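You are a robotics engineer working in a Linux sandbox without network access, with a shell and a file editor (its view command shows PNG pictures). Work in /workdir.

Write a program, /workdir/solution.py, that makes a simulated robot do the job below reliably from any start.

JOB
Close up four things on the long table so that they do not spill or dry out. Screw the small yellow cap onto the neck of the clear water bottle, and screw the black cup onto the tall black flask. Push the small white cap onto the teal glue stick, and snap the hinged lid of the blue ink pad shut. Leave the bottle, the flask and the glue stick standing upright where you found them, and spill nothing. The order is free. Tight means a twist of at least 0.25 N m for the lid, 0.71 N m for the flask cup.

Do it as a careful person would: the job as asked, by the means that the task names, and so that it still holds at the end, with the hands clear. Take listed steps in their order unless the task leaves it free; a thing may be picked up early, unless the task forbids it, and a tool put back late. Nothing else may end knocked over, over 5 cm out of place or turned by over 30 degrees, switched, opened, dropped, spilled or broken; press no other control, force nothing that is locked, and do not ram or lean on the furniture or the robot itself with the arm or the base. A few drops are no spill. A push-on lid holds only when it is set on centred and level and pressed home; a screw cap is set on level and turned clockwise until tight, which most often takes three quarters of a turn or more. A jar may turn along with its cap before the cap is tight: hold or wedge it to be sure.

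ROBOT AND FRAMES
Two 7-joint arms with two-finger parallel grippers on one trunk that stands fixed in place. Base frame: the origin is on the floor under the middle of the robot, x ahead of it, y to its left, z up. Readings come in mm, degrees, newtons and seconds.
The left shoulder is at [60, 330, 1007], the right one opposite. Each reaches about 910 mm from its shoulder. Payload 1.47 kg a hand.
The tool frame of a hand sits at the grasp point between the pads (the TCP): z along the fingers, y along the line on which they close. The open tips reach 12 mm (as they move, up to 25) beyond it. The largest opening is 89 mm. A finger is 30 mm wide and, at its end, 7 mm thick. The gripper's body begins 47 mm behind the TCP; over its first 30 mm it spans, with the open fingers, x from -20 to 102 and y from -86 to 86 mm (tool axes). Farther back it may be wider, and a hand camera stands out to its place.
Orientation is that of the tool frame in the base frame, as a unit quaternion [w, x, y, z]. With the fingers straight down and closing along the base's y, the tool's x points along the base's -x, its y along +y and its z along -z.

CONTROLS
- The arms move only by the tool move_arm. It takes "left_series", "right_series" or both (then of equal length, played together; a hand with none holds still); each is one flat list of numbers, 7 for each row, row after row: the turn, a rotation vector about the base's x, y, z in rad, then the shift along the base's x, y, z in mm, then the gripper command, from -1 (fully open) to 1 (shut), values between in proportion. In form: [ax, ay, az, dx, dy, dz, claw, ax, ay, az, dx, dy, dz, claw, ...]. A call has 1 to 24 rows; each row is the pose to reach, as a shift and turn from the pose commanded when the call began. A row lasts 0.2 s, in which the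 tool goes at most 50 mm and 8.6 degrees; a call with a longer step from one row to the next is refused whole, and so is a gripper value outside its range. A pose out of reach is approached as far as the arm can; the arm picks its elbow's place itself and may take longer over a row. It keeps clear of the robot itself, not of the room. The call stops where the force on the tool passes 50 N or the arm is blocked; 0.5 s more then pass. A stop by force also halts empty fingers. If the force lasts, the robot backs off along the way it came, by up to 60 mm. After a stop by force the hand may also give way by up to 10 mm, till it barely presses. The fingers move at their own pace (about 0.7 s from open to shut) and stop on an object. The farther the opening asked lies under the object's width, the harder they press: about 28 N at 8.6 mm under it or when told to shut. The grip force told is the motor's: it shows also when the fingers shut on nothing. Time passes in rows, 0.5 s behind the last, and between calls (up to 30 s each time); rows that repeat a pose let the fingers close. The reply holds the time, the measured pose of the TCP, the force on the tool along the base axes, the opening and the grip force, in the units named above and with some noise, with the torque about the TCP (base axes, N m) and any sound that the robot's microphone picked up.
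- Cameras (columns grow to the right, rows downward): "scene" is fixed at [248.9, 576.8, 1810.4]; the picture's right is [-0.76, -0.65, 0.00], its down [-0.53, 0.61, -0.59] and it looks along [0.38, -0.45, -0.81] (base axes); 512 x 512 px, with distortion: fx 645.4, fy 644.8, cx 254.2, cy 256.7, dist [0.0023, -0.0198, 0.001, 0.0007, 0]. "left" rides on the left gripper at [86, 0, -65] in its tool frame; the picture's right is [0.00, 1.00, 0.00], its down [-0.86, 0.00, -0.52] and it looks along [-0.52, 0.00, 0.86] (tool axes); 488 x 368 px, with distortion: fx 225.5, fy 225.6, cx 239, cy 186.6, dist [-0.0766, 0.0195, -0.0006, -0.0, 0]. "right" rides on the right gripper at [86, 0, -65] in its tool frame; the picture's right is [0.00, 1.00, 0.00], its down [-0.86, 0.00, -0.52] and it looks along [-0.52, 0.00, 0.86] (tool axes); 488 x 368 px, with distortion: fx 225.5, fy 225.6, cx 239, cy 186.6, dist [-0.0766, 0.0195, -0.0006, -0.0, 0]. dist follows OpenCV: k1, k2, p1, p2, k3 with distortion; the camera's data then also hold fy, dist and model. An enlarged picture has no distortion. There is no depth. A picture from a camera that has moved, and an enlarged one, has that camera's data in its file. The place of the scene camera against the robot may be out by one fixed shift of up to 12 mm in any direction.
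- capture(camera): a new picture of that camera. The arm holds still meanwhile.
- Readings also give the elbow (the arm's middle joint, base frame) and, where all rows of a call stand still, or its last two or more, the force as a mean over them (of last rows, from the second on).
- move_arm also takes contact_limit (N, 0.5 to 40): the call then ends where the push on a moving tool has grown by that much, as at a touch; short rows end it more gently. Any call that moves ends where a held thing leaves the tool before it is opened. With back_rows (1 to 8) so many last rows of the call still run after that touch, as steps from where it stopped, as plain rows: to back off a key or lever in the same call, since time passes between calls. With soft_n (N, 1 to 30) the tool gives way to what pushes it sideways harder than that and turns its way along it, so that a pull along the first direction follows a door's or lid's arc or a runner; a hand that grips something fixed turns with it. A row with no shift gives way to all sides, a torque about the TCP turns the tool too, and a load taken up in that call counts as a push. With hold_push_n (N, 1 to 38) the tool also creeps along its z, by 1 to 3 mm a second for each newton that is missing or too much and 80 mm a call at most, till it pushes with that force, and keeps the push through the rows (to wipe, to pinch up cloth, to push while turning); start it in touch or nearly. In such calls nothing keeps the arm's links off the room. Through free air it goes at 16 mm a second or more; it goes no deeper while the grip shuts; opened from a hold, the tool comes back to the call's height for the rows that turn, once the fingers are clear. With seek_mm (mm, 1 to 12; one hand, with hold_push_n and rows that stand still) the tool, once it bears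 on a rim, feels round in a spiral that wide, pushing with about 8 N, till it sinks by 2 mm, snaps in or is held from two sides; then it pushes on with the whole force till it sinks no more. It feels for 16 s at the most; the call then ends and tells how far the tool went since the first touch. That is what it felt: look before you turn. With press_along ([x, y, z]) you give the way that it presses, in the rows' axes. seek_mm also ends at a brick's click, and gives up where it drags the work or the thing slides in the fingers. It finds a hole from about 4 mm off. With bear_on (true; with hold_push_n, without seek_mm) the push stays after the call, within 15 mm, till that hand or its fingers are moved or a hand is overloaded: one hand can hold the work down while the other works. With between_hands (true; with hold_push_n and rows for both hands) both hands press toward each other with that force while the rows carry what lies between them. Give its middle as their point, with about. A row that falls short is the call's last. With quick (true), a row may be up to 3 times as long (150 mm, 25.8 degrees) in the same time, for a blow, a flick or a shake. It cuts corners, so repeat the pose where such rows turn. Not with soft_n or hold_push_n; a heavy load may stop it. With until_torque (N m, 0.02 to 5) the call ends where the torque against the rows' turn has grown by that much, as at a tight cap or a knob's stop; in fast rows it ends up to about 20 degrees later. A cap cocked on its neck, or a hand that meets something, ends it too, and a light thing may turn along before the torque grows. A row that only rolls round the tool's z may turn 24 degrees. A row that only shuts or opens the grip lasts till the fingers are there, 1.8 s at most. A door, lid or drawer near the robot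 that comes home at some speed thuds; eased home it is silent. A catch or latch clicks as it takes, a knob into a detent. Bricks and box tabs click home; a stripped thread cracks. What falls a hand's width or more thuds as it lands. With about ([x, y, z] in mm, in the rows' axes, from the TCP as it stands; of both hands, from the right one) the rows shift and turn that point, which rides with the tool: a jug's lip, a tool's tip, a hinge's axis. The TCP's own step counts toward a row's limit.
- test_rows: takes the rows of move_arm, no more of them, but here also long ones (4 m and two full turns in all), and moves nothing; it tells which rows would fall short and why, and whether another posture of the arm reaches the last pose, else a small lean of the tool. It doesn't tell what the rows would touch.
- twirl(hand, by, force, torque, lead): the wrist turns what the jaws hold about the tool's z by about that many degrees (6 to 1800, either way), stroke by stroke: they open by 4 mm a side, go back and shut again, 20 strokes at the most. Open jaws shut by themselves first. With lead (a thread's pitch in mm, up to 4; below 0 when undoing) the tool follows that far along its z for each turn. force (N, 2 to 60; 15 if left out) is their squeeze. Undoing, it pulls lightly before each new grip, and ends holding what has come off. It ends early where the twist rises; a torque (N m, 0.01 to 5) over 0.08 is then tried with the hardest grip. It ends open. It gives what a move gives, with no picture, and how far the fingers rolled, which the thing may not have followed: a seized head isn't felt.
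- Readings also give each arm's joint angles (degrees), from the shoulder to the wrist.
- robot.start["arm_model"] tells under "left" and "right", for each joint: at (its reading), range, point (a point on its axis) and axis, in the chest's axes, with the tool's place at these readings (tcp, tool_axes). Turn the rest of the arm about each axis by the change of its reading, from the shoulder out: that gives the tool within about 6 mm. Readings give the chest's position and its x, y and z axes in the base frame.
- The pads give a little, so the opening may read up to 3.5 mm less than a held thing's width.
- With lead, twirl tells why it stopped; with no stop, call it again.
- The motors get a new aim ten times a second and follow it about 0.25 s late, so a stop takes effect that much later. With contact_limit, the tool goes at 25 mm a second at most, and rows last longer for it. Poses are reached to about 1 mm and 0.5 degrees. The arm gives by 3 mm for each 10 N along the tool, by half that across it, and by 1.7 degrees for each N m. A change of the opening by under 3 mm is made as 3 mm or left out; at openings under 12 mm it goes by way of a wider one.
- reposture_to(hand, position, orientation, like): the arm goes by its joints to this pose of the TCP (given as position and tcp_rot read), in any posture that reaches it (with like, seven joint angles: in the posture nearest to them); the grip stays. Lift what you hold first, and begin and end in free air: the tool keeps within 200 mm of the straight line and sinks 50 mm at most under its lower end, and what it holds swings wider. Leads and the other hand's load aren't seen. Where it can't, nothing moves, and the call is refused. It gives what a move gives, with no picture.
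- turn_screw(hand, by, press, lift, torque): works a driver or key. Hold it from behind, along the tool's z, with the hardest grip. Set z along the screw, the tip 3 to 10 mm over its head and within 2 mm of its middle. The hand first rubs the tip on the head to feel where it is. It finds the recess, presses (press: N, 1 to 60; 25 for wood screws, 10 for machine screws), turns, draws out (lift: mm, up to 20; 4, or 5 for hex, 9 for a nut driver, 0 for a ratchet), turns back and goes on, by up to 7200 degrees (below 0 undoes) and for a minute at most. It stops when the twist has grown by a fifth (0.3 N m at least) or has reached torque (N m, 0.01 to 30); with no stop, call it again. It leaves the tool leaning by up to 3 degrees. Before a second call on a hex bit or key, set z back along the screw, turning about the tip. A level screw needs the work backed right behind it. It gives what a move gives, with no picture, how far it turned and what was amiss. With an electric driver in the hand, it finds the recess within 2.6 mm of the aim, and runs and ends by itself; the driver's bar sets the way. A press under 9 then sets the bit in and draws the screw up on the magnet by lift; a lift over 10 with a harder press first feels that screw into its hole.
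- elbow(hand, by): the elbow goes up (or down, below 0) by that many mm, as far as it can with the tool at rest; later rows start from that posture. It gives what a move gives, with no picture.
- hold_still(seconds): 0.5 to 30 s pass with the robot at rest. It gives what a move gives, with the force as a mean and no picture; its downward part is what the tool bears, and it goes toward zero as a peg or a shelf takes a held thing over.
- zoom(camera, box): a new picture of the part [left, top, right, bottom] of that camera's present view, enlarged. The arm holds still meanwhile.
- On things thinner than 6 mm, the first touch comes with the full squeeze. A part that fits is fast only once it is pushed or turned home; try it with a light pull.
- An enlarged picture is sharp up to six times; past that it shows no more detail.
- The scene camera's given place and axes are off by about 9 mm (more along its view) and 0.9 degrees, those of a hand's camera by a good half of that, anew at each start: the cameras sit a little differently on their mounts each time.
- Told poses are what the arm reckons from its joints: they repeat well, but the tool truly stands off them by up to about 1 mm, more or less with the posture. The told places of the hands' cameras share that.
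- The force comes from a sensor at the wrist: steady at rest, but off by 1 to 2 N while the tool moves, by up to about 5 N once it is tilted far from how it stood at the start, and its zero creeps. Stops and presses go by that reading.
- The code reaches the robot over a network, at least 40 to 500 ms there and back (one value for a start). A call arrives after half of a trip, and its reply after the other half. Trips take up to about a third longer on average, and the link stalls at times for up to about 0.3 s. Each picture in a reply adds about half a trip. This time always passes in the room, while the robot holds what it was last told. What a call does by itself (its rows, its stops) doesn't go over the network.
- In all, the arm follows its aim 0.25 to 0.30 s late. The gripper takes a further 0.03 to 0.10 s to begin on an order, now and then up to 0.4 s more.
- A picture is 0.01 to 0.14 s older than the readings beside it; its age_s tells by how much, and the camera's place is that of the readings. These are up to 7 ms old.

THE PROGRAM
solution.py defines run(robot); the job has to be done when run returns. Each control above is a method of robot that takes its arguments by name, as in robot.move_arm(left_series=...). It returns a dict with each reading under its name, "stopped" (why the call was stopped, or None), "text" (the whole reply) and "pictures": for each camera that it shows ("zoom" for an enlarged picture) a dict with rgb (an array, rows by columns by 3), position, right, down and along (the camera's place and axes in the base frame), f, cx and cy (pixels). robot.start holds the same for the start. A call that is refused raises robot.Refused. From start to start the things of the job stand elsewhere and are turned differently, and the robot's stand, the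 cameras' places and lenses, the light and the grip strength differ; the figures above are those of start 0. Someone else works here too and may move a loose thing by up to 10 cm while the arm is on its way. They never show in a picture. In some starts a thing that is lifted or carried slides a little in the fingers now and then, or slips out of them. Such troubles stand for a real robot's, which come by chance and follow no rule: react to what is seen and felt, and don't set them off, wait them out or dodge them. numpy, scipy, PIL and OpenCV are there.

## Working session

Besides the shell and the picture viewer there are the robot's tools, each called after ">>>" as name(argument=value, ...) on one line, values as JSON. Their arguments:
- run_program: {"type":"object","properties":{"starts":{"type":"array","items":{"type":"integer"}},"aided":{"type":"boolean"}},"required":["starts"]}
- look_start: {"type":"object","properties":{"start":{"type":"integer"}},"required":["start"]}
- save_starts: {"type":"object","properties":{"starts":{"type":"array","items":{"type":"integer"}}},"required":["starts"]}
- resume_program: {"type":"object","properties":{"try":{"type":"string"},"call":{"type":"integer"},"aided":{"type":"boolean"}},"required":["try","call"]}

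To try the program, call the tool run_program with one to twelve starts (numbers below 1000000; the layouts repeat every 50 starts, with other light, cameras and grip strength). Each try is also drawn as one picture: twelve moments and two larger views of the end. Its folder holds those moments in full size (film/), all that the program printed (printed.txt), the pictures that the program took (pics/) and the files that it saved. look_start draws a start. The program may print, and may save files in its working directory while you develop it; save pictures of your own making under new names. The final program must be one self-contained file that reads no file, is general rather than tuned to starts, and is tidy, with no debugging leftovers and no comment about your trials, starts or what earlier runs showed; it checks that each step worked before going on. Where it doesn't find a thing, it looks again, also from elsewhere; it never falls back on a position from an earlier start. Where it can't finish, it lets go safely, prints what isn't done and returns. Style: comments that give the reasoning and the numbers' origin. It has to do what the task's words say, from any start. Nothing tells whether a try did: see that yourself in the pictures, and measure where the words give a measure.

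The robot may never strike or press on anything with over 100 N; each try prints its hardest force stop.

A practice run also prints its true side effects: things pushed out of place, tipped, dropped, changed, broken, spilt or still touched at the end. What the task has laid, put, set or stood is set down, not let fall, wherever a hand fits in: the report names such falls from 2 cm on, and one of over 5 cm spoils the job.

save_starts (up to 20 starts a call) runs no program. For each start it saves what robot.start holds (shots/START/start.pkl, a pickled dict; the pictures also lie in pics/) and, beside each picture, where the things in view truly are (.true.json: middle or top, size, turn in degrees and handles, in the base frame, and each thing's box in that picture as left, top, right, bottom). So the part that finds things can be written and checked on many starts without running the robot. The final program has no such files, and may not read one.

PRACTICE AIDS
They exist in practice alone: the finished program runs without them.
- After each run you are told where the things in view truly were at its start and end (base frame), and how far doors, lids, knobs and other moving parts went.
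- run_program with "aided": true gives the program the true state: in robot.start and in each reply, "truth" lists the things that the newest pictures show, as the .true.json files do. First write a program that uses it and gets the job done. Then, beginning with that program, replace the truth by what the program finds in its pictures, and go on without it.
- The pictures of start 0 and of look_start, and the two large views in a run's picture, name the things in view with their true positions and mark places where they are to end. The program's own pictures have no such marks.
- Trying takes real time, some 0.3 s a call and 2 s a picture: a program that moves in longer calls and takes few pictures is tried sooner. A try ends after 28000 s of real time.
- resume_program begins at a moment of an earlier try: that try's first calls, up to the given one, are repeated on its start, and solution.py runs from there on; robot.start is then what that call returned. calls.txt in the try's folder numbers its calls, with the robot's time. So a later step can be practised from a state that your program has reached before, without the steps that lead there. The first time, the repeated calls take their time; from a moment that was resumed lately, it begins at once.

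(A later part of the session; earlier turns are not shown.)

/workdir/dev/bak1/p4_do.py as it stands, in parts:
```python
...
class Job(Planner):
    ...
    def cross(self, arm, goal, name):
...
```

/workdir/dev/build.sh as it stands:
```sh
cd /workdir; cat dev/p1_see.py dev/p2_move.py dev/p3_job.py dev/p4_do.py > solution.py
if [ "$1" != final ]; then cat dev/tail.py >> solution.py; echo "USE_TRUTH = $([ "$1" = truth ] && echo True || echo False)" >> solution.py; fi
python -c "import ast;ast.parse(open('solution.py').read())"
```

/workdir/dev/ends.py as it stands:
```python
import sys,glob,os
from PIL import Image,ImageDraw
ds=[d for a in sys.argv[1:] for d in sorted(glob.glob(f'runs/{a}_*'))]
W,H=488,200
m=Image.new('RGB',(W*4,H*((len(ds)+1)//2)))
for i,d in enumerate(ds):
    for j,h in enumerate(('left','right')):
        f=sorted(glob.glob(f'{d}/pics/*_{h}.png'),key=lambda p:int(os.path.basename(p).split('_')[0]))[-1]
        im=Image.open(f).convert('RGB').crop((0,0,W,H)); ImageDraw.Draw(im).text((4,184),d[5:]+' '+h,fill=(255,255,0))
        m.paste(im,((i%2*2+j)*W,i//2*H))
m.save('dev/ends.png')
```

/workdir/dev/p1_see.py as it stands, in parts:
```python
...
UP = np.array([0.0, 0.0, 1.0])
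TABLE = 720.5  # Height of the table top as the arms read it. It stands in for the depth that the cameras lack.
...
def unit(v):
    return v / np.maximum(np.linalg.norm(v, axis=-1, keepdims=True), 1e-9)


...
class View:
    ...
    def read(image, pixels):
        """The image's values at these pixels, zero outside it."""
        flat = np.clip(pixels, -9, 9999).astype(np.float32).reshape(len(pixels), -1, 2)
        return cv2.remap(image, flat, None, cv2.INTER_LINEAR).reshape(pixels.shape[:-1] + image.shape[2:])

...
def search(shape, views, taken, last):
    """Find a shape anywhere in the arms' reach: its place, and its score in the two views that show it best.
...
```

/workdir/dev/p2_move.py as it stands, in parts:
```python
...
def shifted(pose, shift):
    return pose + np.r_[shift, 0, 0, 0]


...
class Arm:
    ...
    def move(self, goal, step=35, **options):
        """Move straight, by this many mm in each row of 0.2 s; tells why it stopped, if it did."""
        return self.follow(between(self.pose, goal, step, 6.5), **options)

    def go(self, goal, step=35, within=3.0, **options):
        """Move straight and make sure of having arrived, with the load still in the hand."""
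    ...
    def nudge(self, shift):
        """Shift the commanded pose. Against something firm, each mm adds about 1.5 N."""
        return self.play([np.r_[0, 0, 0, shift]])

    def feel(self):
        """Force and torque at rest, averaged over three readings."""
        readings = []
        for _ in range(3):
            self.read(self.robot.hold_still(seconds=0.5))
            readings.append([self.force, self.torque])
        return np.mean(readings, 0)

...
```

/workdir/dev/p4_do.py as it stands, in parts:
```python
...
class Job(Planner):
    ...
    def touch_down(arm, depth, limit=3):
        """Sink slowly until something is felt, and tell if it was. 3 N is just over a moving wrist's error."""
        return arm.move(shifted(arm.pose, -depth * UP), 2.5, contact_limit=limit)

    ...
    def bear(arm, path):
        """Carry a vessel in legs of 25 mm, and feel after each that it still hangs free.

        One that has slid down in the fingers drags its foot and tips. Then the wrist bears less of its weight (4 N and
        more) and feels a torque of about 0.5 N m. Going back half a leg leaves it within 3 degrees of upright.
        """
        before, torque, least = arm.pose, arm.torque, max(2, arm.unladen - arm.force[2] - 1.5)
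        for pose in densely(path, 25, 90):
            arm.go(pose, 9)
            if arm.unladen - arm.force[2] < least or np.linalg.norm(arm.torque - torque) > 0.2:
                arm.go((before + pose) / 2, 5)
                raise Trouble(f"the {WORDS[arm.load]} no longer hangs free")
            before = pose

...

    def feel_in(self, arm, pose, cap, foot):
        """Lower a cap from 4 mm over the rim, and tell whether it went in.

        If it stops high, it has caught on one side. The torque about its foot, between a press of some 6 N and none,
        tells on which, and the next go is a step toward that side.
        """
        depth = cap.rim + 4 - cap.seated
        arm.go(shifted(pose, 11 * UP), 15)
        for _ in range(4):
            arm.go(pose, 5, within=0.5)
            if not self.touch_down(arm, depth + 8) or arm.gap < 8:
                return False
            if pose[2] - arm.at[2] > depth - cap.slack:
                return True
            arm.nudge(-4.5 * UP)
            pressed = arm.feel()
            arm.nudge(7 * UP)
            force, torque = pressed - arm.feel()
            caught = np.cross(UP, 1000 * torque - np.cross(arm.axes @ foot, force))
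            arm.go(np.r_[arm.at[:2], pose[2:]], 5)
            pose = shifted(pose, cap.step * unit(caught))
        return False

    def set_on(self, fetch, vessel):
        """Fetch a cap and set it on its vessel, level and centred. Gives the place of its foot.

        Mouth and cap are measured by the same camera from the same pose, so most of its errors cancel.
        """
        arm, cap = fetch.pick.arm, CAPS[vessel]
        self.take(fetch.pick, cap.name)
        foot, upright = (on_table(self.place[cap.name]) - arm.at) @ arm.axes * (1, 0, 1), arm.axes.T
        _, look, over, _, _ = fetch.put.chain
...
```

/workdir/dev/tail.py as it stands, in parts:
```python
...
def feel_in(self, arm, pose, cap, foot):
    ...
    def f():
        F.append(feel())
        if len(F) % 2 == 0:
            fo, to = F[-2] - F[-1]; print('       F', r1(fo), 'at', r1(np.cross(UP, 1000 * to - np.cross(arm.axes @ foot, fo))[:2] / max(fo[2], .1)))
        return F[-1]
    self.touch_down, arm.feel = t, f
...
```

```bash
cd /workdir; for d in runs/040_*; do echo "== $d"; grep -E "feel_in|^     from|^       F|in_hand|Trouble|Traceback|Not done|All four" $d/printed.txt | cut -c1-150; done
```

```text
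== runs/040_start61
  #28 in_hand white q0.50 foot[-0.1, -0.0, 33.5] d[-0.1, 0.3, -0.0, 0.3] ([0.7, -0.8, 18.9], 0)
  #28 feel_in white aim-true [-0.8, -0.5] yaw -17 tilt 0
     from [0.3, 0.1] to [0.9, -0.1] z 69.5 F[-0.3, 0.1, 0.6]
  #32 in_hand white q0.49 foot[-0.1, -0.0, 33.5] d[-0.1, 0.3, -0.1, 0.2] ([0.6, -0.5, 19.5], 0)
  #130 in_hand yellow q0.71 foot[-0.3, 0.0, 26.8] d[-0.1, 0.1, -0.1, -1.1] ([0.4, -0.6, 21.1], 0)
  #130 feel_in yellow aim-true [-0.8, 0.1] yaw -82 tilt 0
     from [-0.3, -0.0] to [0.5, -0.1] z 206.6 F[0.2, 0.4, 0.3]
  #135 in_hand yellow q0.67 foot[-0.3, 0.0, 26.8] d[-0.3, 0.1, -0.0, -1.3] ([-0.4, -0.3, 20.8], 0)
  #237 in_hand cup q0.42 foot[-29.3, -0.0, 46.2] d[0.6, 0.3, 1.5, 0.3] ([-11.3, -0.3, 18.4], 0)
  #237 feel_in cup aim-true [0.3, -0.2] yaw 18 tilt 32
     from [0.1, 0.4] to [1.0, 0.4] z 201.8 F[1.0, -1.2, 0.4]
All four are closed and in their places.
== runs/040_start63
  #58 in_hand white q0.51 foot[-11.1, -0.0, 31.7] d[-0.3, 0.0, -0.1, 0.2] ([-6.0, -0.0, 18.9], 0)
  #58 feel_in white aim-true [-0.6, -0.1] yaw -17 tilt 20
     from [-0.2, 0.2] to [-0.5, 0.2] z 69.2 F[0.1, -0.5, 0.7]
  #63 in_hand white q0.52 foot[-11.1, -0.0, 31.7] d[-0.3, 0.0, -0.1, 0.2] ([-5.5, -0.1, 18.5], 1)
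Trouble: the water bottle no longer hangs free
  #158 in_hand yellow q0.69 foot[0.3, -0.0, 27.3] d[-0.4, 0.0, -0.2, -0.9] ([0.7, 0.1, 20.8], 0)
  #158 feel_in yellow aim-true [0.2, 0.2] yaw -93 tilt 0
     from [0.1, 0.3] to [0.3, 0.2] z 206.7 F[-0.3, 0.4, 1.0]
  #162 in_hand yellow q0.67 foot[0.3, -0.0, 27.3] d[-0.5, 0.0, -0.1, -0.9] ([0.2, 0.5, 21.3], 0)
  #253 in_hand cup q0.50 foot[-0.5, -0.0, 55.8] d[-0.5, -0.2, 0.7, 0.2] ([-0.9, 0.4, 23.4], 1)
  #253 feel_in cup aim-true [0.1, -1.2] yaw -8 tilt 0
     from [0.1, -0.4] to [-0.1, 0.1] z 202.3 F[-0.4, -0.2, 0.4]
All four are closed and in their places.
== runs/040_start71
Trouble: stopped in row 6 (left hand): the held thing left the tool; the commanded pose is now the measured one
Trouble: the yellow cap is upturned, otherwise than it seemed
  #183 in_hand yellow q0.71 foot[-0.0, 0.0, 27.2] d[-0.6, -0.1, -0.4, -1.9] ([0.8, -0.3, 20.6], 0)
  #183 feel_in yellow aim-true [0.0, 0.3] yaw -116 tilt 0
     from [-0.4, 0.5] to [0.3, 0.7] z 206.5 F[-0.7, -0.1, 0.3]
  #189 in_hand yellow q0.66 foot[-0.0, 0.0, 27.2] d[-0.7, -0.0, -0.3, -1.6] ([0.4, -0.2, 20.8], 0)
  #243 in_hand cup q0.43 foot[-16.9, 0.0, 52.4] d[-0.0, 0.0, 0.5, -1.0] ([-4.7, 1.3, 21.5], 0)
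  #243 feel_in cup aim-true [-1.9, 0.8] yaw 4 tilt 18
     from [-0.2, 0.2] to [0.6, -0.1] z 202.2 F[0.7, -0.5, 0.2]
  #309 in_hand white q0.55 foot[-11.4, 0.0, 30.9] d[-0.5, -0.2, 0.5, -0.1] ([-5.2, 1.7, 17.9], 0)
  #309 feel_in white aim-true [-2.0, 1.2] yaw 19 tilt 20
     from [-0.2, 0.2] to [-0.1, 0.3] z 68.7 F[0.3, 0.2, 0.5]
  #313 in_hand white q0.56 foot[-11.4, 0.0, 30.9] d[-0.5, -0.2, 0.5, -0.1] ([-5.4, 1.9, 17.9], 0)
All four are closed and in their places.
== runs/040_start77
  #28 in_hand white q0.52 foot[-0.3, -0.0, 32.6] d[0.9, -0.2, -1.5, 0.3] ([0.3, -0.1, 18.2], 0)
  #28 feel_in white aim-true [0.2, 0.2] yaw -5 tilt 0
     from [0.5, -0.3] to [1.2, -0.2] z 83.6 F[0.0, 0.1, 0.4]
       F [-0.4, -0.2, 5.5] at [-7.3, -2.0]
     from [-1.1, 0.0] to [-0.6, 0.1] z 83.6 F[0.1, 0.2, 0.9]
       F [0.1, 0.2, 5.6] at [6.7, -3.0]
     from [-0.2, -1.1] to [0.4, -0.2] z 71.0 F[0.0, 0.2, 0.8]
  #60 in_hand white q0.55 foot[-0.3, -0.0, 32.6] d[0.9, -0.2, -1.5, 0.4] ([-0.1, -0.1, 18.6], 0)
  #168 in_hand yellow q0.70 foot[0.1, 0.0, 27.6] d[0.1, 0.1, -1.2, -1.8] ([1.4, 0.7, 21.1], 0)
  #168 feel_in yellow aim-true [1.2, 0.5] yaw -97 tilt 0
     from [0.0, -0.7] to [0.3, -1.1] z 214.2 F[-0.4, -0.3, 0.2]
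       F [-0.3, 0.1, 5.1] at [-0.4, 6.8]
     from [0.5, 1.6] to [0.3, 0.8] z 207.6 F[-0.8, -0.2, -0.1]
  #187 in_hand yellow q0.67 foot[0.1, 0.0, 27.6] d[0.0, 0.1, -1.1, -2.0] ([1.6, 0.5, 21.5], 0)
Trouble: the flask no longer hangs free
Trouble: the flask no longer hangs free
  #354 in_hand cup q0.41 foot[-29.4, -0.0, 46.6] d[0.2, -0.1, -0.2, 0.1] ([-12.9, -0.0, 19.3], 0)
  #354 feel_in cup aim-true [-0.3, -0.7] yaw 20 tilt 32
     from [0.2, -0.3] to [-0.1, 0.4] z 203.5 F[0.1, 0.2, 0.1]
All four are closed and in their places.
== runs/040_start79
  #58 in_hand white q0.49 foot[-12.1, 0.0, 31.7] d[-0.1, 0.1, -0.6, -1.0] ([-6.9, 1.5, 18.4], 1)
  #58 feel_in white aim-true [-0.6, 0.9] yaw 16 tilt 20
     from [0.3, 0.2] to [1.0, 0.3] z 70.5 F[0.4, -0.2, 1.6]
  #62 in_hand white q0.50 foot[-12.1, 0.0, 31.7] d[-0.2, 0.1, -0.5, -1.0] ([-7.3, 0.5, 19.1], 1)
  #126 in_hand yellow q0.68 foot[0.3, 0.0, 26.6] d[-0.1, 0.1, -0.0, -1.3] ([-0.2, -0.2, 20.1], 0)
  #126 feel_in yellow aim-true [-0.4, -0.1] yaw -92 tilt 0
     from [0.0, -0.4] to [0.0, -0.0] z 206.0 F[-0.2, 0.1, 0.2]
  #132 in_hand yellow q0.67 foot[0.3, 0.0, 26.6] d[-0.2, 0.2, -0.0, -1.3] ([-0.0, -0.2, 20.1], 0)
  #237 in_hand cup q0.44 foot[-0.5, -0.0, 54.9] d[-0.0, -0.4, -0.0, -0.0] ([-1.0, -0.2, 22.6], 0)
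  #237 feel_in cup aim-true [-0.1, -0.4] yaw 15 tilt 0
     from [-0.5, 0.6] to [0.1, 0.9] z 203.1 F[0.6, 0.4, 0.6]
Trouble: the flask no longer hangs free
Trouble: the right arm fell short by 7 mm
All four are closed and in their places.
== runs/040_start80
  #57 in_hand white q0.45 foot[0.4, -0.0, 32.9] d[0.0, 0.2, -0.4, 0.1] ([0.6, -0.6, 18.2], 0)
  #57 feel_in white aim-true [-0.0, -0.8] yaw 13 tilt 0
     from [-0.3, 0.5] to [1.0, 0.2] z 69.8 F[-0.1, -0.2, 1.1]
  #63 in_hand white q0.46 foot[0.4, -0.0, 32.9] d[0.0, 0.2, -0.5, 0.1] ([0.5, -0.4, 18.8], 0)
  #102 in_hand yellow q0.68 foot[-0.3, 0.0, 27.2] d[0.1, 0.0, -2.3, -1.3] ([-0.8, 0.2, 19.6], 0)
  #102 feel_in yellow aim-true [-0.5, -1.4] yaw -93 tilt 0
     from [-0.3, -0.0] to [0.0, -0.6] z 213.9 F[-0.2, 0.2, 0.5]
       F [0.0, 0.4, 0.1] at [-275.0, 42.0]
     from [-1.5, 0.5] to [-1.0, 0.5] z 213.7 F[-0.2, 0.3, 0.7]
       F [0.0, -0.1, 5.3] at [12.7, 5.8]
     from [-1.0, 0.6] to [-0.6, 0.3] z 213.7 F[-0.1, 0.4, -0.1]
       F [0.6, -0.1, 0.0] at [284.1, 99.8]
     from [1.1, 0.9] to [1.4, 0.7] z 213.7 F[-0.3, 0.5, 0.7]
       F [-0.7, 0.8, 5.7] at [-12.1, -4.9]
  #155 in_hand yellow q0.68 foot[-0.3, 0.0, 27.2] d[0.0, -0.0, -2.2, -1.6] ([-1.0, 0.1, 19.6], 0)
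  #155 feel_in yellow aim-true [0.1, -1.6] yaw -93 tilt 0
     from [0.3, -1.0] to [-0.0, -1.3] z 213.7 F[-0.1, 0.4, 0.5]
       F [-1.1, 0.9, 6.7] at [0.8, 7.4]
     from [0.4, 1.0] to [0.2, 0.8] z 207.1 F[-0.3, 0.0, 0.7]
  #174 in_hand yellow q0.67 foot[-0.3, 0.0, 27.2] d[-0.2, 0.0, -2.1, -1.9] ([-1.1, 0.3, 19.6], 0)
  #251 in_hand cup q0.44 foot[0.3, -0.0, 55.6] d[-0.2, -0.0, 0.7, 0.7] ([-0.4, -0.4, 23.3], 0)
  #251 feel_in cup aim-true [-0.2, -0.7] yaw 6 tilt 0
     from [-0.7, -0.1] to [0.3, 0.5] z 202.2 F[0.6, -0.2, -0.3]
All four are closed and in their places.
```

```bash
cd /workdir && grep -B9 -A7 "fell short" runs/040_start79/printed.txt | cut -c1-210; python - <<'E'
def sub(f,a,b):
    s=open(f).read(); assert s.count(a)==1,(f,a,s.count(a)); open(f,'w').write(s.replace(a,b))
f='dev/p4_do.py'
s=open(f).read(); a=s.index('    def feel_in'); b=s.index('    def set_on')
s=s[:a]+'''    def feel_in(self, arm, pose, cap, foot):
        """Lower a cap from 4 mm over the rim, and tell whether it went in.

        If it stops high, it has caught on one side. A press of some 6 N either takes it past that, or tells the side
        by the torque about the cap's foot. Then the next go is a step toward that side.
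        """
        seat = pose[2] - (cap.rim + 4 - cap.seated)
        arm.go(shifted(pose, 11 * UP), 15)
        arm.go(pose, 5, within=0.5)
        rest = arm.force[2]
        for _ in range(6):
            if not self.touch_down(arm, arm.at[2] - seat + 8) or arm.gap < 8:
                return False
            if arm.at[2] < seat + cap.slack:
                return True
            arm.nudge(-4.5 * UP)
            pressed = arm.feel()
            if pressed[0, 2] - rest > 2.5:
                arm.nudge(7 * UP)
                force, torque = pressed - arm.feel()
                caught = np.cross(UP, 1000 * torque - np.cross(arm.axes @ foot, force))
                arm.go(np.r_[arm.at[:2], pose[2:]], 5)
                pose = shifted(pose, cap.step * unit(caught))
                arm.go(pose, 5, within=0.5)
        return False

'''+s[b:]
open(f,'w').write(s)
f='dev/tail.py'
sub(f,'''        F.append(feel())
        if len(F) % 2 == 0:
''','''        F.append(feel())
        print(f"       Fz {F[-1][0, 2]:.1f} z {(arm.at + arm.axes @ foot)[2] - TABLE:.1f}")
        if len(F) > 1 and F[-2][0, 2] - F[-1][0, 2] > 2:
''')
E
```

```text
  #292 grip flask gap 72.9 f27.8 F[0.0, 0.3, 0.0]
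  #301 bear F0 [0.4, 0.4, -7.7, -0.06, 0.08, -0.03] dFz [-0.2, 0.0, 21.2, 35.8] dT [0.05, 0.08, 0.34, 0.58]
Trouble: the flask no longer hangs free
  #302 touch True at[642.6, -212.7, 976.3] F[-0.4, -0.3, -5.5]
#315 t598 survey pad 0.71(1) bottle 0.44(2) flask 0.32(2) glue 0.56(1) pad 0.73(1) bottle 0.55(2) flask 0.37(2) glue 0.58(1)
STEP flask shift cost 10 r[-5.7, 20.0, 0.0] n8
  #320 r locate capped flask top q0.56 moved[-0.9, -1.2, 0.0] err[0.1, 0.8]
  #323 grip flask gap 72.0 f27.9 F[0.0, 0.2, 0.1]
  #330 bear F0 [0.5, 0.2, -7.8, -0.02, 0.08, -0.01] dFz [-0.1, 0.3, 0.1] dT [0.04, 0.03, 0.02]
Trouble: the right arm fell short by 7 mm
  #331 touch True at[692.3, -282.2, 983.9] F[0.0, -0.5, -2.8]
#344 t648 survey pad 0.70(1) bottle 0.43(1) flask 0.27(1) glue 0.54(1) pad 0.73(1) bottle 0.55(2) flask 0.44(1) glue 0.56(1)
STEP flask shift cost 10 r[-5.7, 20.0, 0.0] n8
  #349 r locate capped flask top q0.54 moved[-0.4, -0.1, 0.0] err[0.6, 0.9]
  #352 grip flask gap 72.0 f27.7 F[0.3, 0.4, 0.2]
  #360 bear F0 [0.6, 0.3, -7.7, -0.04, 0.11, -0.02] dFz [0.4, 0.2, 0.2, 0.3, 0.1, 0.2, 0.1] dT [0.05, 0.08, 0.08, 0.06, 0.1, 0.05, 0.1]
  #361 touch True at[768.6, -399.8, 962.8] F[-0.3, 0.8, -5.0]
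```

```bash
cd /workdir && python - <<'E'
def sub(f,a,b):
    s=open(f).read(); assert s.count(a)==1,(f,a,s.count(a)); open(f,'w').write(s.replace(a,b))
f='dev/p4_do.py'
sub(f,'''            arm.go(pose, 9)
            if arm.unladen''','''            arm.go(pose, 9, within=15)  # A miss isn't mended here: that would press a dragging foot down harder.
            if arm.unladen''')
sub(f,"arm.go((before + pose) / 2, 5)","arm.move(shifted(arm.pose, (before - pose)[:3] / 2), 5)")
E
bash dev/build.sh log; awk 'length>120' dev/p?_*.py
```

```text
(no output)
```

>>> run_program(starts=[85,86,87,88,89,90,91,92,93,94,95,96])

```text
start 85: the program ran to its end; ended at 628 s after 385 calls; force stops 0; side effects: none; picture: runs/041_start85/film.png
truly, at the start (base frame, mm): water bottle middle [775.0, 344.0, 826.0], turned -53.0 degrees; vacuum flask middle [757.0, -201.0, 846.0], turned 34.0 degrees; glue stick middle [608.0, 267.0, 764.0], turned -154.0 degrees; ink pad lid middle [717.0, -10.0, 764.0], turned to 100.0 degrees (shut 0.0, open 174.0); glue stick cap middle [630.0, 210.0, 734.0], turned -90.0 degrees
truly, at the end (base frame, mm): water bottle middle [775.0, 342.0, 826.0], turned -53.0 degrees; vacuum flask middle [758.0, -201.0, 846.0], turned 29.0 degrees; glue stick middle [610.0, 267.0, 764.0], turned -154.0 degrees; ink pad lid middle [670.0, -11.0, 734.0], turned to -0.0 degrees (shut 0.0, open 174.0); lid middle [775.0, 342.0, 930.0], turned -102.0 degrees; flask cup middle [758.0, -201.0, 952.0], turned -67.0 degrees
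truly, parts that move: ink pad lid turns from 0 (shut) to 174 (open) degrees: 100 at the start, -0 to 100 on the way, -0 at the end; kitchen scale tare button slides from 0 (shut) to 2 (open) mm: -0 at the start, -0 to -0 on the way, -0 at the end; dial turns from 0 (shut) to 355 (open) degrees: 0 at the start, 0 to 0 on the way, 0 at the end

start 86: the program ran to its end; ended at 679 s after 360 calls; force stops 0; side effects: none; picture: runs/041_start86/film.png
truly, at the start (base frame, mm): water bottle middle [839.0, 458.0, 826.0], turned -35.0 degrees; vacuum flask middle [724.0, -214.0, 846.0], turned 42.0 degrees; glue stick middle [807.0, 326.0, 764.0], turned 12.0 degrees; ink pad lid middle [717.0, -10.0, 764.0], turned to 100.0 degrees (shut 0.0, open 174.0)
truly, at the end (base frame, mm): water bottle middle [840.0, 460.0, 826.0], turned -35.0 degrees; vacuum flask middle [724.0, -213.0, 846.0], turned 40.0 degrees; glue stick middle [807.0, 326.0, 764.0], turned 13.0 degrees; ink pad lid middle [671.0, -11.0, 734.0], turned to -0.0 degrees (shut 0.0, open 174.0); flask cup middle [724.0, -213.0, 952.0], turned -83.0 degrees
truly, parts that move: ink pad lid turns from 0 (shut) to 174 (open) degrees: 100 at the start, -0 to 100 on the way, -0 at the end; kitchen scale tare button slides from 0 (shut) to 2 (open) mm: -0 at the start, -0 to -0 on the way, -0 at the end; dial turns from 0 (shut) to 355 (open) degrees: 0 at the start, 0 to 0 on the way, 0 at the end

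start 87: the program ran to its end; ended at 751 s after 379 calls; force stops 0; side effects: none; picture: runs/041_start87/film.png
truly, at the start (base frame, mm): water bottle middle [610.0, 452.0, 826.0], turned 101.0 degrees; vacuum flask middle [644.0, -475.0, 846.0], turned -30.0 degrees; glue stick middle [769.0, 286.0, 764.0], turned -46.0 degrees; ink pad lid middle [667.0, -110.0, 764.0], turned to 100.0 degrees (shut 0.0, open 174.0)
truly, at the end (base frame, mm): water bottle middle [610.0, 455.0, 826.0], turned 101.0 degrees; vacuum flask middle [645.0, -475.0, 846.0], turned -42.0 degrees; glue stick middle [771.0, 286.0, 764.0], turned -46.0 degrees; ink pad lid middle [621.0, -109.0, 734.0], turned to -0.0 degrees (shut 0.0, open 174.0); lid middle [610.0, 455.0, 930.0], turned -86.0 degrees; flask cup middle [645.0, -475.0, 952.0], turned -75.0 degrees
truly, parts that move: ink pad lid turns from 0 (shut) to 174 (open) degrees: 100 at the start, -0 to 100 on the way, -0 at the end; kitchen scale tare button slides from 0 (shut) to 2 (open) mm: -0 at the start, -0 to -0 on the way, -0 at the end; dial turns from 0 (shut) to 355 (open) degrees: 0 at the start, 0 to 0 on the way, 0 at the end

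start 88: the program ran to its end; ended at 630 s after 336 calls; force stops 0; side effects: none; picture: runs/041_start88/film.png
truly, at the start (base frame, mm): water bottle middle [804.0, 297.0, 826.0], turned -77.0 degrees; vacuum flask middle [790.0, -304.0, 846.0], turned -14.0 degrees; glue stick middle [699.0, 36.0, 764.0], turned -159.0 degrees; ink pad lid middle [717.0, -60.0, 764.0], turned to 100.0 degrees (shut 0.0, open 174.0)
truly, at the end (base frame, mm): water bottle middle [804.0, 295.0, 826.0], turned -78.0 degrees; vacuum flask middle [790.0, -308.0, 846.0], turned -15.0 degrees; glue stick middle [699.0, 36.0, 764.0], turned -159.0 degrees; ink pad lid middle [670.0, -60.0, 734.0], turned to -0.0 degrees (shut 0.0, open 174.0); flask cup middle [790.0, -308.0, 952.0], turned -59.0 degrees
truly, parts that move: ink pad lid turns from 0 (shut) to 174 (open) degrees: 100 at the start, -0 to 100 on the way, -0 at the end; kitchen scale tare button slides from 0 (shut) to 2 (open) mm: -0 at the start, -0 to -0 on the way, -0 at the end; dial turns from 0 (shut) to 355 (open) degrees: 0 at the start, 0 to 0 on the way, 0 at the end

start 89: the program ran to its end; ended at 603 s after 343 calls; force stops 0; side effects: none; picture: runs/041_start89/film.png
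truly, at the start (base frame, mm): water bottle middle [728.0, 516.0, 826.0], turned -153.0 degrees; vacuum flask middle [772.0, -430.0, 846.0], turned -155.0 degrees; glue stick middle [782.0, -131.0, 764.0], turned 12.0 degrees; ink pad lid middle [717.0, -60.0, 764.0], turned to 100.0 degrees (shut 0.0, open 174.0)
truly, at the end (base frame, mm): water bottle middle [728.0, 516.0, 826.0], turned -153.0 degrees; vacuum flask middle [772.0, -432.0, 846.0], turned -159.0 degrees; glue stick middle [783.0, -131.0, 764.0], turned 12.0 degrees; ink pad lid middle [671.0, -59.0, 734.0], turned to -0.0 degrees (shut 0.0, open 174.0); flask cup middle [772.0, -432.0, 952.0], turned -47.0 degrees; lid middle [728.0, 516.0, 930.0], turned -105.0 degrees
truly, parts that move: ink pad lid turns from 0 (shut) to 174 (open) degrees: 100 at the start, -0 to 100 on the way, -0 at the end; kitchen scale tare button slides from 0 (shut) to 2 (open) mm: -0 at the start, -0 to -0 on the way, -0 at the end; dial turns from 0 (shut) to 355 (open) degrees: 0 at the start, 0 to 0 on the way, 0 at the end

start 90: the program ran to its end; ended at 745 s after 434 calls; force stops 0; side effects: none; picture: runs/041_start90/film.png
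truly, at the start (base frame, mm): water bottle middle [536.0, 377.0, 826.0], turned -88.0 degrees; vacuum flask middle [656.0, -310.0, 846.0], turned -132.0 degrees; glue stick middle [674.0, -2.0, 764.0], turned 75.0 degrees; ink pad lid middle [667.0, -110.0, 764.0], turned to 100.0 degrees (shut 0.0, open 174.0)
truly, at the end (base frame, mm): water bottle middle [536.0, 377.0, 826.0], turned -87.0 degrees; vacuum flask middle [656.0, -310.0, 846.0], turned -149.0 degrees; glue stick middle [674.0, -2.0, 764.0], turned 75.0 degrees; ink pad lid middle [622.0, -109.0, 734.0], turned to -0.0 degrees (shut 0.0, open 174.0); lid middle [536.0, 377.0, 930.0], turned -154.0 degrees; flask cup middle [656.0, -310.0, 952.0], turned -70.0 degrees
truly, parts that move: ink pad lid turns from 0 (shut) to 174 (open) degrees: 100 at the start, -0 to 100 on the way, -0 at the end; kitchen scale tare button slides from 0 (shut) to 2 (open) mm: -0 at the start, -0 to -0 on the way, -0 at the end; dial turns from 0 (shut) to 355 (open) degrees: 0 at the start, 0 to 0 on the way, 0 at the end

start 91: the program ran to its end; ended at 785 s after 362 calls; force stops 0; side effects: none; picture: runs/041_start91/film.png
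truly, at the start (base frame, mm): water bottle middle [645.0, 527.0, 826.0], turned 176.0 degrees; vacuum flask middle [772.0, -184.0, 846.0], turned 94.0 degrees; glue stick middle [851.0, -74.0, 764.0], turned 79.0 degrees; ink pad lid middle [717.0, -60.0, 764.0], turned to 100.0 degrees (shut 0.0, open 174.0)
truly, at the end (base frame, mm): water bottle middle [645.0, 528.0, 826.0], turned -179.0 degrees; vacuum flask middle [774.0, -183.0, 846.0], turned 96.0 degrees; glue stick middle [852.0, -74.0, 764.0], turned 79.0 degrees; ink pad lid middle [672.0, -58.0, 734.0], turned to -0.0 degrees (shut 0.0, open 174.0); lid middle [645.0, 528.0, 930.0], turned -40.0 degrees
truly, parts that move: ink pad lid turns from 0 (shut) to 174 (open) degrees: 100 at the start, -0 to 100 on the way, -0 at the end; kitchen scale tare button slides from 0 (shut) to 2 (open) mm: -0 at the start, -0 to -0 on the way, -0 at the end; dial turns from 0 (shut) to 355 (open) degrees: 0 at the start, 0 to 0 on the way, 0 at the end

start 92: the program ran to its end; ended at 679 s after 388 calls; force stops 0; side effects: none; picture: runs/041_start92/film.png
truly, at the start (base frame, mm): water bottle middle [476.0, 512.0, 826.0], turned 97.0 degrees; vacuum flask middle [723.0, -231.0, 846.0], turned 53.0 degrees; glue stick middle [663.0, 203.0, 764.0], turned -177.0 degrees; ink pad lid middle [617.0, -60.0, 764.0], turned to 100.0 degrees (shut 0.0, open 174.0)
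truly, at the end (base frame, mm): water bottle middle [475.0, 511.0, 826.0], turned 97.0 degrees; vacuum flask middle [723.0, -233.0, 846.0], turned 54.0 degrees; glue stick middle [665.0, 203.0, 764.0], turned -177.0 degrees; ink pad lid middle [573.0, -59.0, 734.0], turned to -0.0 degrees (shut 0.0, open 174.0); lid middle [475.0, 511.0, 930.0], turned -87.0 degrees
truly, parts that move: ink pad lid turns from 0 (shut) to 174 (open) degrees: 100 at the start, -0 to 100 on the way, -0 at the end; kitchen scale tare button slides from 0 (shut) to 2 (open) mm: -0 at the start, -0 to -0 on the way, -0 at the end; dial turns from 0 (shut) to 355 (open) degrees: 0 at the start, 0 to 0 on the way, 0 at the end

start 93: the program ran to its end; ended at 570 s after 329 calls; force stops 0; side effects: none; picture: runs/041_start93/film.png
truly, at the start (base frame, mm): water bottle middle [800.0, 240.0, 826.0], turned -90.0 degrees; vacuum flask middle [716.0, -62.0, 846.0], turned 108.0 degrees; glue stick middle [663.0, -141.0, 764.0], turned -94.0 degrees; ink pad lid middle [667.0, -10.0, 764.0], turned to 100.0 degrees (shut 0.0, open 174.0)
truly, at the end (base frame, mm): water bottle middle [801.0, 239.0, 826.0], turned -89.0 degrees; vacuum flask middle [715.0, -61.0, 846.0], turned 99.0 degrees; glue stick middle [665.0, -141.0, 764.0], turned -94.0 degrees; ink pad lid middle [619.0, -10.0, 734.0], turned to -0.0 degrees (shut 0.0, open 174.0)
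truly, parts that move: ink pad lid turns from 0 (shut) to 174 (open) degrees: 100 at the start, -0 to 100 on the way, -0 at the end; kitchen scale tare button slides from 0 (shut) to 2 (open) mm: -0 at the start, -0 to -0 on the way, -0 at the end; dial turns from 0 (shut) to 355 (open) degrees: 0 at the start, 0 to 0 on the way, 0 at the end

start 94: the program ran to its end; ended at 422 s after 229 calls; force stops 0; side effects: none; picture: runs/041_start94/film.png
truly, at the start (base frame, mm): water bottle middle [585.0, 261.0, 826.0], turned 82.0 degrees; vacuum flask middle [584.0, -206.0, 846.0], turned 163.0 degrees; glue stick middle [669.0, 65.0, 764.0], turned -69.0 degrees; ink pad lid middle [717.0, -60.0, 764.0], turned to 100.0 degrees (shut 0.0, open 174.0)
truly, at the end (base frame, mm): water bottle middle [586.0, 261.0, 826.0], turned 81.0 degrees; vacuum flask middle [583.0, -204.0, 846.0], turned 149.0 degrees; glue stick middle [670.0, 64.0, 764.0], turned -69.0 degrees; ink pad lid middle [667.0, -59.0, 734.0], turned to -0.0 degrees (shut 0.0, open 174.0); lid middle [586.0, 261.0, 930.0], turned -93.0 degrees; flask cup middle [583.0, -204.0, 952.0], turned -60.0 degrees
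truly, parts that move: ink pad lid turns from 0 (shut) to 174 (open) degrees: 100 at the start, -0 to 100 on the way, -0 at the end; kitchen scale tare button slides from 0 (shut) to 2 (open) mm: -0 at the start, -0 to -0 on the way, -0 at the end; dial turns from 0 (shut) to 355 (open) degrees: 0 at the start, 0 to 0 on the way, 0 at the end

start 95: the program ran to its end; ended at 699 s after 364 calls; force stops 0; side effects: none; picture: runs/041_start95/film.png
truly, at the start (base frame, mm): water bottle middle [640.0, 236.0, 826.0], turned -83.0 degrees; vacuum flask middle [739.0, -269.0, 846.0], turned 24.0 degrees; glue stick middle [657.0, 303.0, 764.0], turned -74.0 degrees; ink pad lid middle [717.0, -60.0, 764.0], turned to 100.0 degrees (shut 0.0, open 174.0)
truly, at the end (base frame, mm): water bottle middle [640.0, 234.0, 826.0], turned -81.0 degrees; vacuum flask middle [740.0, -264.0, 846.0], turned 20.0 degrees; glue stick middle [658.0, 303.0, 764.0], turned -74.0 degrees; ink pad lid middle [670.0, -60.0, 734.0], turned to -0.0 degrees (shut 0.0, open 174.0); lid middle [640.0, 234.0, 930.0], turned -111.0 degrees; flask cup middle [740.0, -264.0, 952.0], turned -73.0 degrees
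truly, parts that move: ink pad lid turns from 0 (shut) to 174 (open) degrees: 100 at the start, -0 to 100 on the way, -0 at the end; kitchen scale tare button slides from 0 (shut) to 2 (open) mm: -0 at the start, -0 to -0 on the way, -0 at the end; dial turns from 0 (shut) to 355 (open) degrees: 0 at the start, 0 to 0 on the way, 0 at the end

start 96: the program ran to its end; ended at 694 s after 428 calls; force stops 0; side effects: none; picture: runs/041_start96/film.png
truly, at the start (base frame, mm): water bottle middle [726.0, 282.0, 826.0], turned 112.0 degrees; vacuum flask middle [678.0, -456.0, 846.0], turned 44.0 degrees; glue stick middle [677.0, 133.0, 764.0], turned -69.0 degrees; ink pad lid middle [617.0, -60.0, 764.0], turned to 100.0 degrees (shut 0.0, open 174.0); ink pad middle [570.0, -60.0, 725.0], turned -90.0 degrees
truly, at the end (base frame, mm): water bottle middle [726.0, 282.0, 826.0], turned 111.0 degrees; vacuum flask middle [676.0, -457.0, 846.0], turned 40.0 degrees; glue stick middle [678.0, 132.0, 764.0], turned -68.0 degrees; ink pad lid middle [571.0, -59.0, 734.0], turned to -0.0 degrees (shut 0.0, open 174.0); flask cup middle [676.0, -457.0, 952.0], turned -74.0 degrees; lid middle [726.0, 282.0, 930.0], turned -93.0 degrees
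truly, parts that move: ink pad lid turns from 0 (shut) to 174 (open) degrees: 100 at the start, -0 to 100 on the way, -0 at the end; kitchen scale tare button slides from 0 (shut) to 2 (open) mm: -0 at the start, -0 to -0 on the way, -0 at the end; dial turns from 0 (shut) to 355 (open) degrees: 0 at the start, 0 to 0 on the way, 0 at the end
```

```bash
cd /workdir; for d in runs/041_*; do echo "== $d $(grep -oE 'tight with [0-9.]+' $d/printed.txt | cut -c12- | xargs)"; grep -E "^       F|Trouble|Traceback|Not done|All four" $d/printed.txt | cut -c1-120; grep in_hand $d/printed.txt | python -c "
import sys,re,ast
for l in sys.stdin:
    d=ast.literal_eval(re.search(r' d(\[.*?\])',l).group(1))
    if max(map(abs,d))>2.4: print(l.rstrip())"; done
```

```text
== runs/041_start85 0.41 0.97
       Fz 6.1 z 82.0
       Fz 0.0 z 84.1
       F [-0.7, 0.0, 6.1] at [-9.0, 8.8]
       Fz 5.6 z 81.9
       Fz 0.6 z 83.8
       F [-0.0, -0.5, 5.0] at [-8.1, 2.1]
       Fz 5.6 z 82.1
       Fz 0.0 z 84.2
       F [-0.4, 0.0, 5.6] at [3.2, -10.9]
       Fz 5.9 z 81.8
       Fz 0.1 z 84.3
       F [0.1, 0.1, 5.8] at [-0.9, 6.8]
       Fz 5.3 z 82.1
       Fz -0.1 z 84.3
       F [-0.4, 0.0, 5.4] at [15.0, -0.1]
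       Fz 5.8 z 82.0
       Fz 0.1 z 84.1
       F [-0.5, 0.2, 5.7] at [12.1, -15.3]
All four are closed and in their places.
== runs/041_start86 0.42 0.94
       Fz 5.0 z 83.0
       Fz -0.2 z 85.2
       F [-0.6, -0.3, 5.2] at [-11.5, 6.2]
       Fz -0.1 z 78.5
       Fz 7.7 z 214.0
       Fz 0.3 z 215.9
       F [-1.5, 0.6, 7.4] at [-5.9, 11.0]
All four are closed and in their places.
== runs/041_start87 0.41 0.98
       Fz 5.6 z 82.2
       Fz 0.2 z 84.2
       F [-1.1, 0.1, 5.4] at [5.6, 13.9]
       Fz -0.1 z 209.1
All four are closed and in their places.
== runs/041_start88 0.42 0.94
       Fz 4.7 z 80.7
       Fz -0.4 z 82.7
       F [-0.6, 0.0, 5.2] at [-8.7, 9.1]
       Fz -0.8 z 75.7
All four are closed and in their places.
== runs/041_start89 0.39 0.98
All four are closed and in their places.
== runs/041_start90 0.44 0.99
Trouble: the water bottle no longer hangs free
Trouble: stopped in row 16 (left hand): the held thing left the tool; the commanded pose is now the measured one
All four are closed and in their places.
  #328 in_hand cup q0.40 foot[-0.1, 0.0, 54.7] d[0.0, -0.1, 6.6, -0.5] None
== runs/041_start91 0.39 0.95
Trouble: stopped in row 11 (left hand): the held thing left the tool; the commanded pose is now the measured one
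       Fz 3.3 z 81.7
       Fz -0.8 z 83.7
       F [-0.3, -0.2, 4.1] at [-9.8, 4.5]
All four are closed and in their places.
== runs/041_start92 0.44 0.95
Trouble: the lid of the ink pad is not pressed home
All four are closed and in their places.
== runs/041_start93 0.43 1.01
All four are closed and in their places.
== runs/041_start94 0.43 0.94
All four are closed and in their places.
== runs/041_start95 0.40 0.96
Trouble: the flask no longer hangs free
Trouble: the flask is not where it was
All four are closed and in their places.
  #70 in_hand yellow q0.63 foot[-0.1, -0.0, 27.0] d[-0.5, 0.2, -2.7, -1.9] None
  #183 in_hand cup q0.42 foot[-0.6, -0.0, 54.8] d[-1.0, 0.2, 5.0, -0.4] None
== runs/041_start96 0.41 0.95
       Fz 6.3 z 82.5
       Fz 0.1 z 84.9
       F [-1.0, 0.5, 6.2] at [-4.9, 1.4]
       Fz 6.0 z 82.4
       Fz 0.0 z 85.0
       F [0.1, 0.4, 6.0] at [1.1, -1.9]
       Fz 4.9 z 82.4
       Fz -0.1 z 84.7
       F [-0.3, 0.4, 5.0] at [5.6, 13.0]
       Fz -0.1 z 77.9
       Fz 6.6 z 209.8
       Fz 0.0 z 212.1
       F [-1.6, 0.7, 6.5] at [1.1, 13.2]
Trouble: the flask no longer hangs free
Trouble: the flask no longer hangs free
All four are closed and in their places.
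  #191 in_hand yellow q0.62 foot[0.4, -0.0, 26.9] d[-0.3, 0.3, -3.6, -1.9] None
```

```bash
cd /workdir && ls dev runs | head -120 && cat dev/build.sh && python dev/ends.py 041
```

```text
dev:
bak1
bak2
bak3
base.py
build.sh
bundle.py
bundle2.py
cal0.pkl
cal0.py
cal1.py
cam.py
ends.png
ends.py
f15.png
f16.png
held.pkl
kin.py
last.sh
m.png
m78.pkl
mont.py
mounts.pkl
mv.py
ov.py
p1_see.py
p2_move.py
p3_job.py
p4_do.py
plan.png
plan.py
rings.py
scene_0.png
scene_18.png
scene_27.png
scene_36.png
scene_45.png
scene_9.png
sol_023.py
sol_034.py
sum.sh
summ.py
t_78.py
t_78b.py
t_abs.py
t_col.py
t_dz.py
t_far.py
t_fing.py
t_held.py
t_held2.py
t_held3.py
t_held4.py
t_heldset.py
t_hue.py
t_plan.py
t_srch.py
tail.py
truth.py
x_flip.py
x_meas.py
x_peek.py
x_slip.py

runs:
002_start1
005_start0
006_start44
007_start44
008_start44
009_start44
010_start44
011_start0
012_start0
013_start0
014_start4
015_start4
016_start24
017_start24
017_start26
018_start24
018_start26
019_start4
020_start12
020_start24
020_start4
021_start12
022_start11
022_start23
022_start27
022_start37
022_start41
022_start43
022_start45
022_start8
023_start50
023_start51
023_start52
023_start53
023_start55
023_start56
023_start57
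023_start59
024_start50
025_start50
026_start33
026_start6
027_start50
027_start51
028_start50
029_start50
029_start57
029_start59
029_start60
031_start14
031_start21
031_start33
031_start6
032_start61
032_start62
cd /workdir; cat dev/p1_see.py dev/p2_move.py dev/p3_job.py dev/p4_do.py > solution.py
if [ "$1" != final ]; then cat dev/tail.py >> solution.py; echo "USE_TRUTH = $([ "$1" = truth ] && echo True || echo False)" >> solution.py; fi
python -c "import ast;ast.parse(open('solution.py').read())"
```

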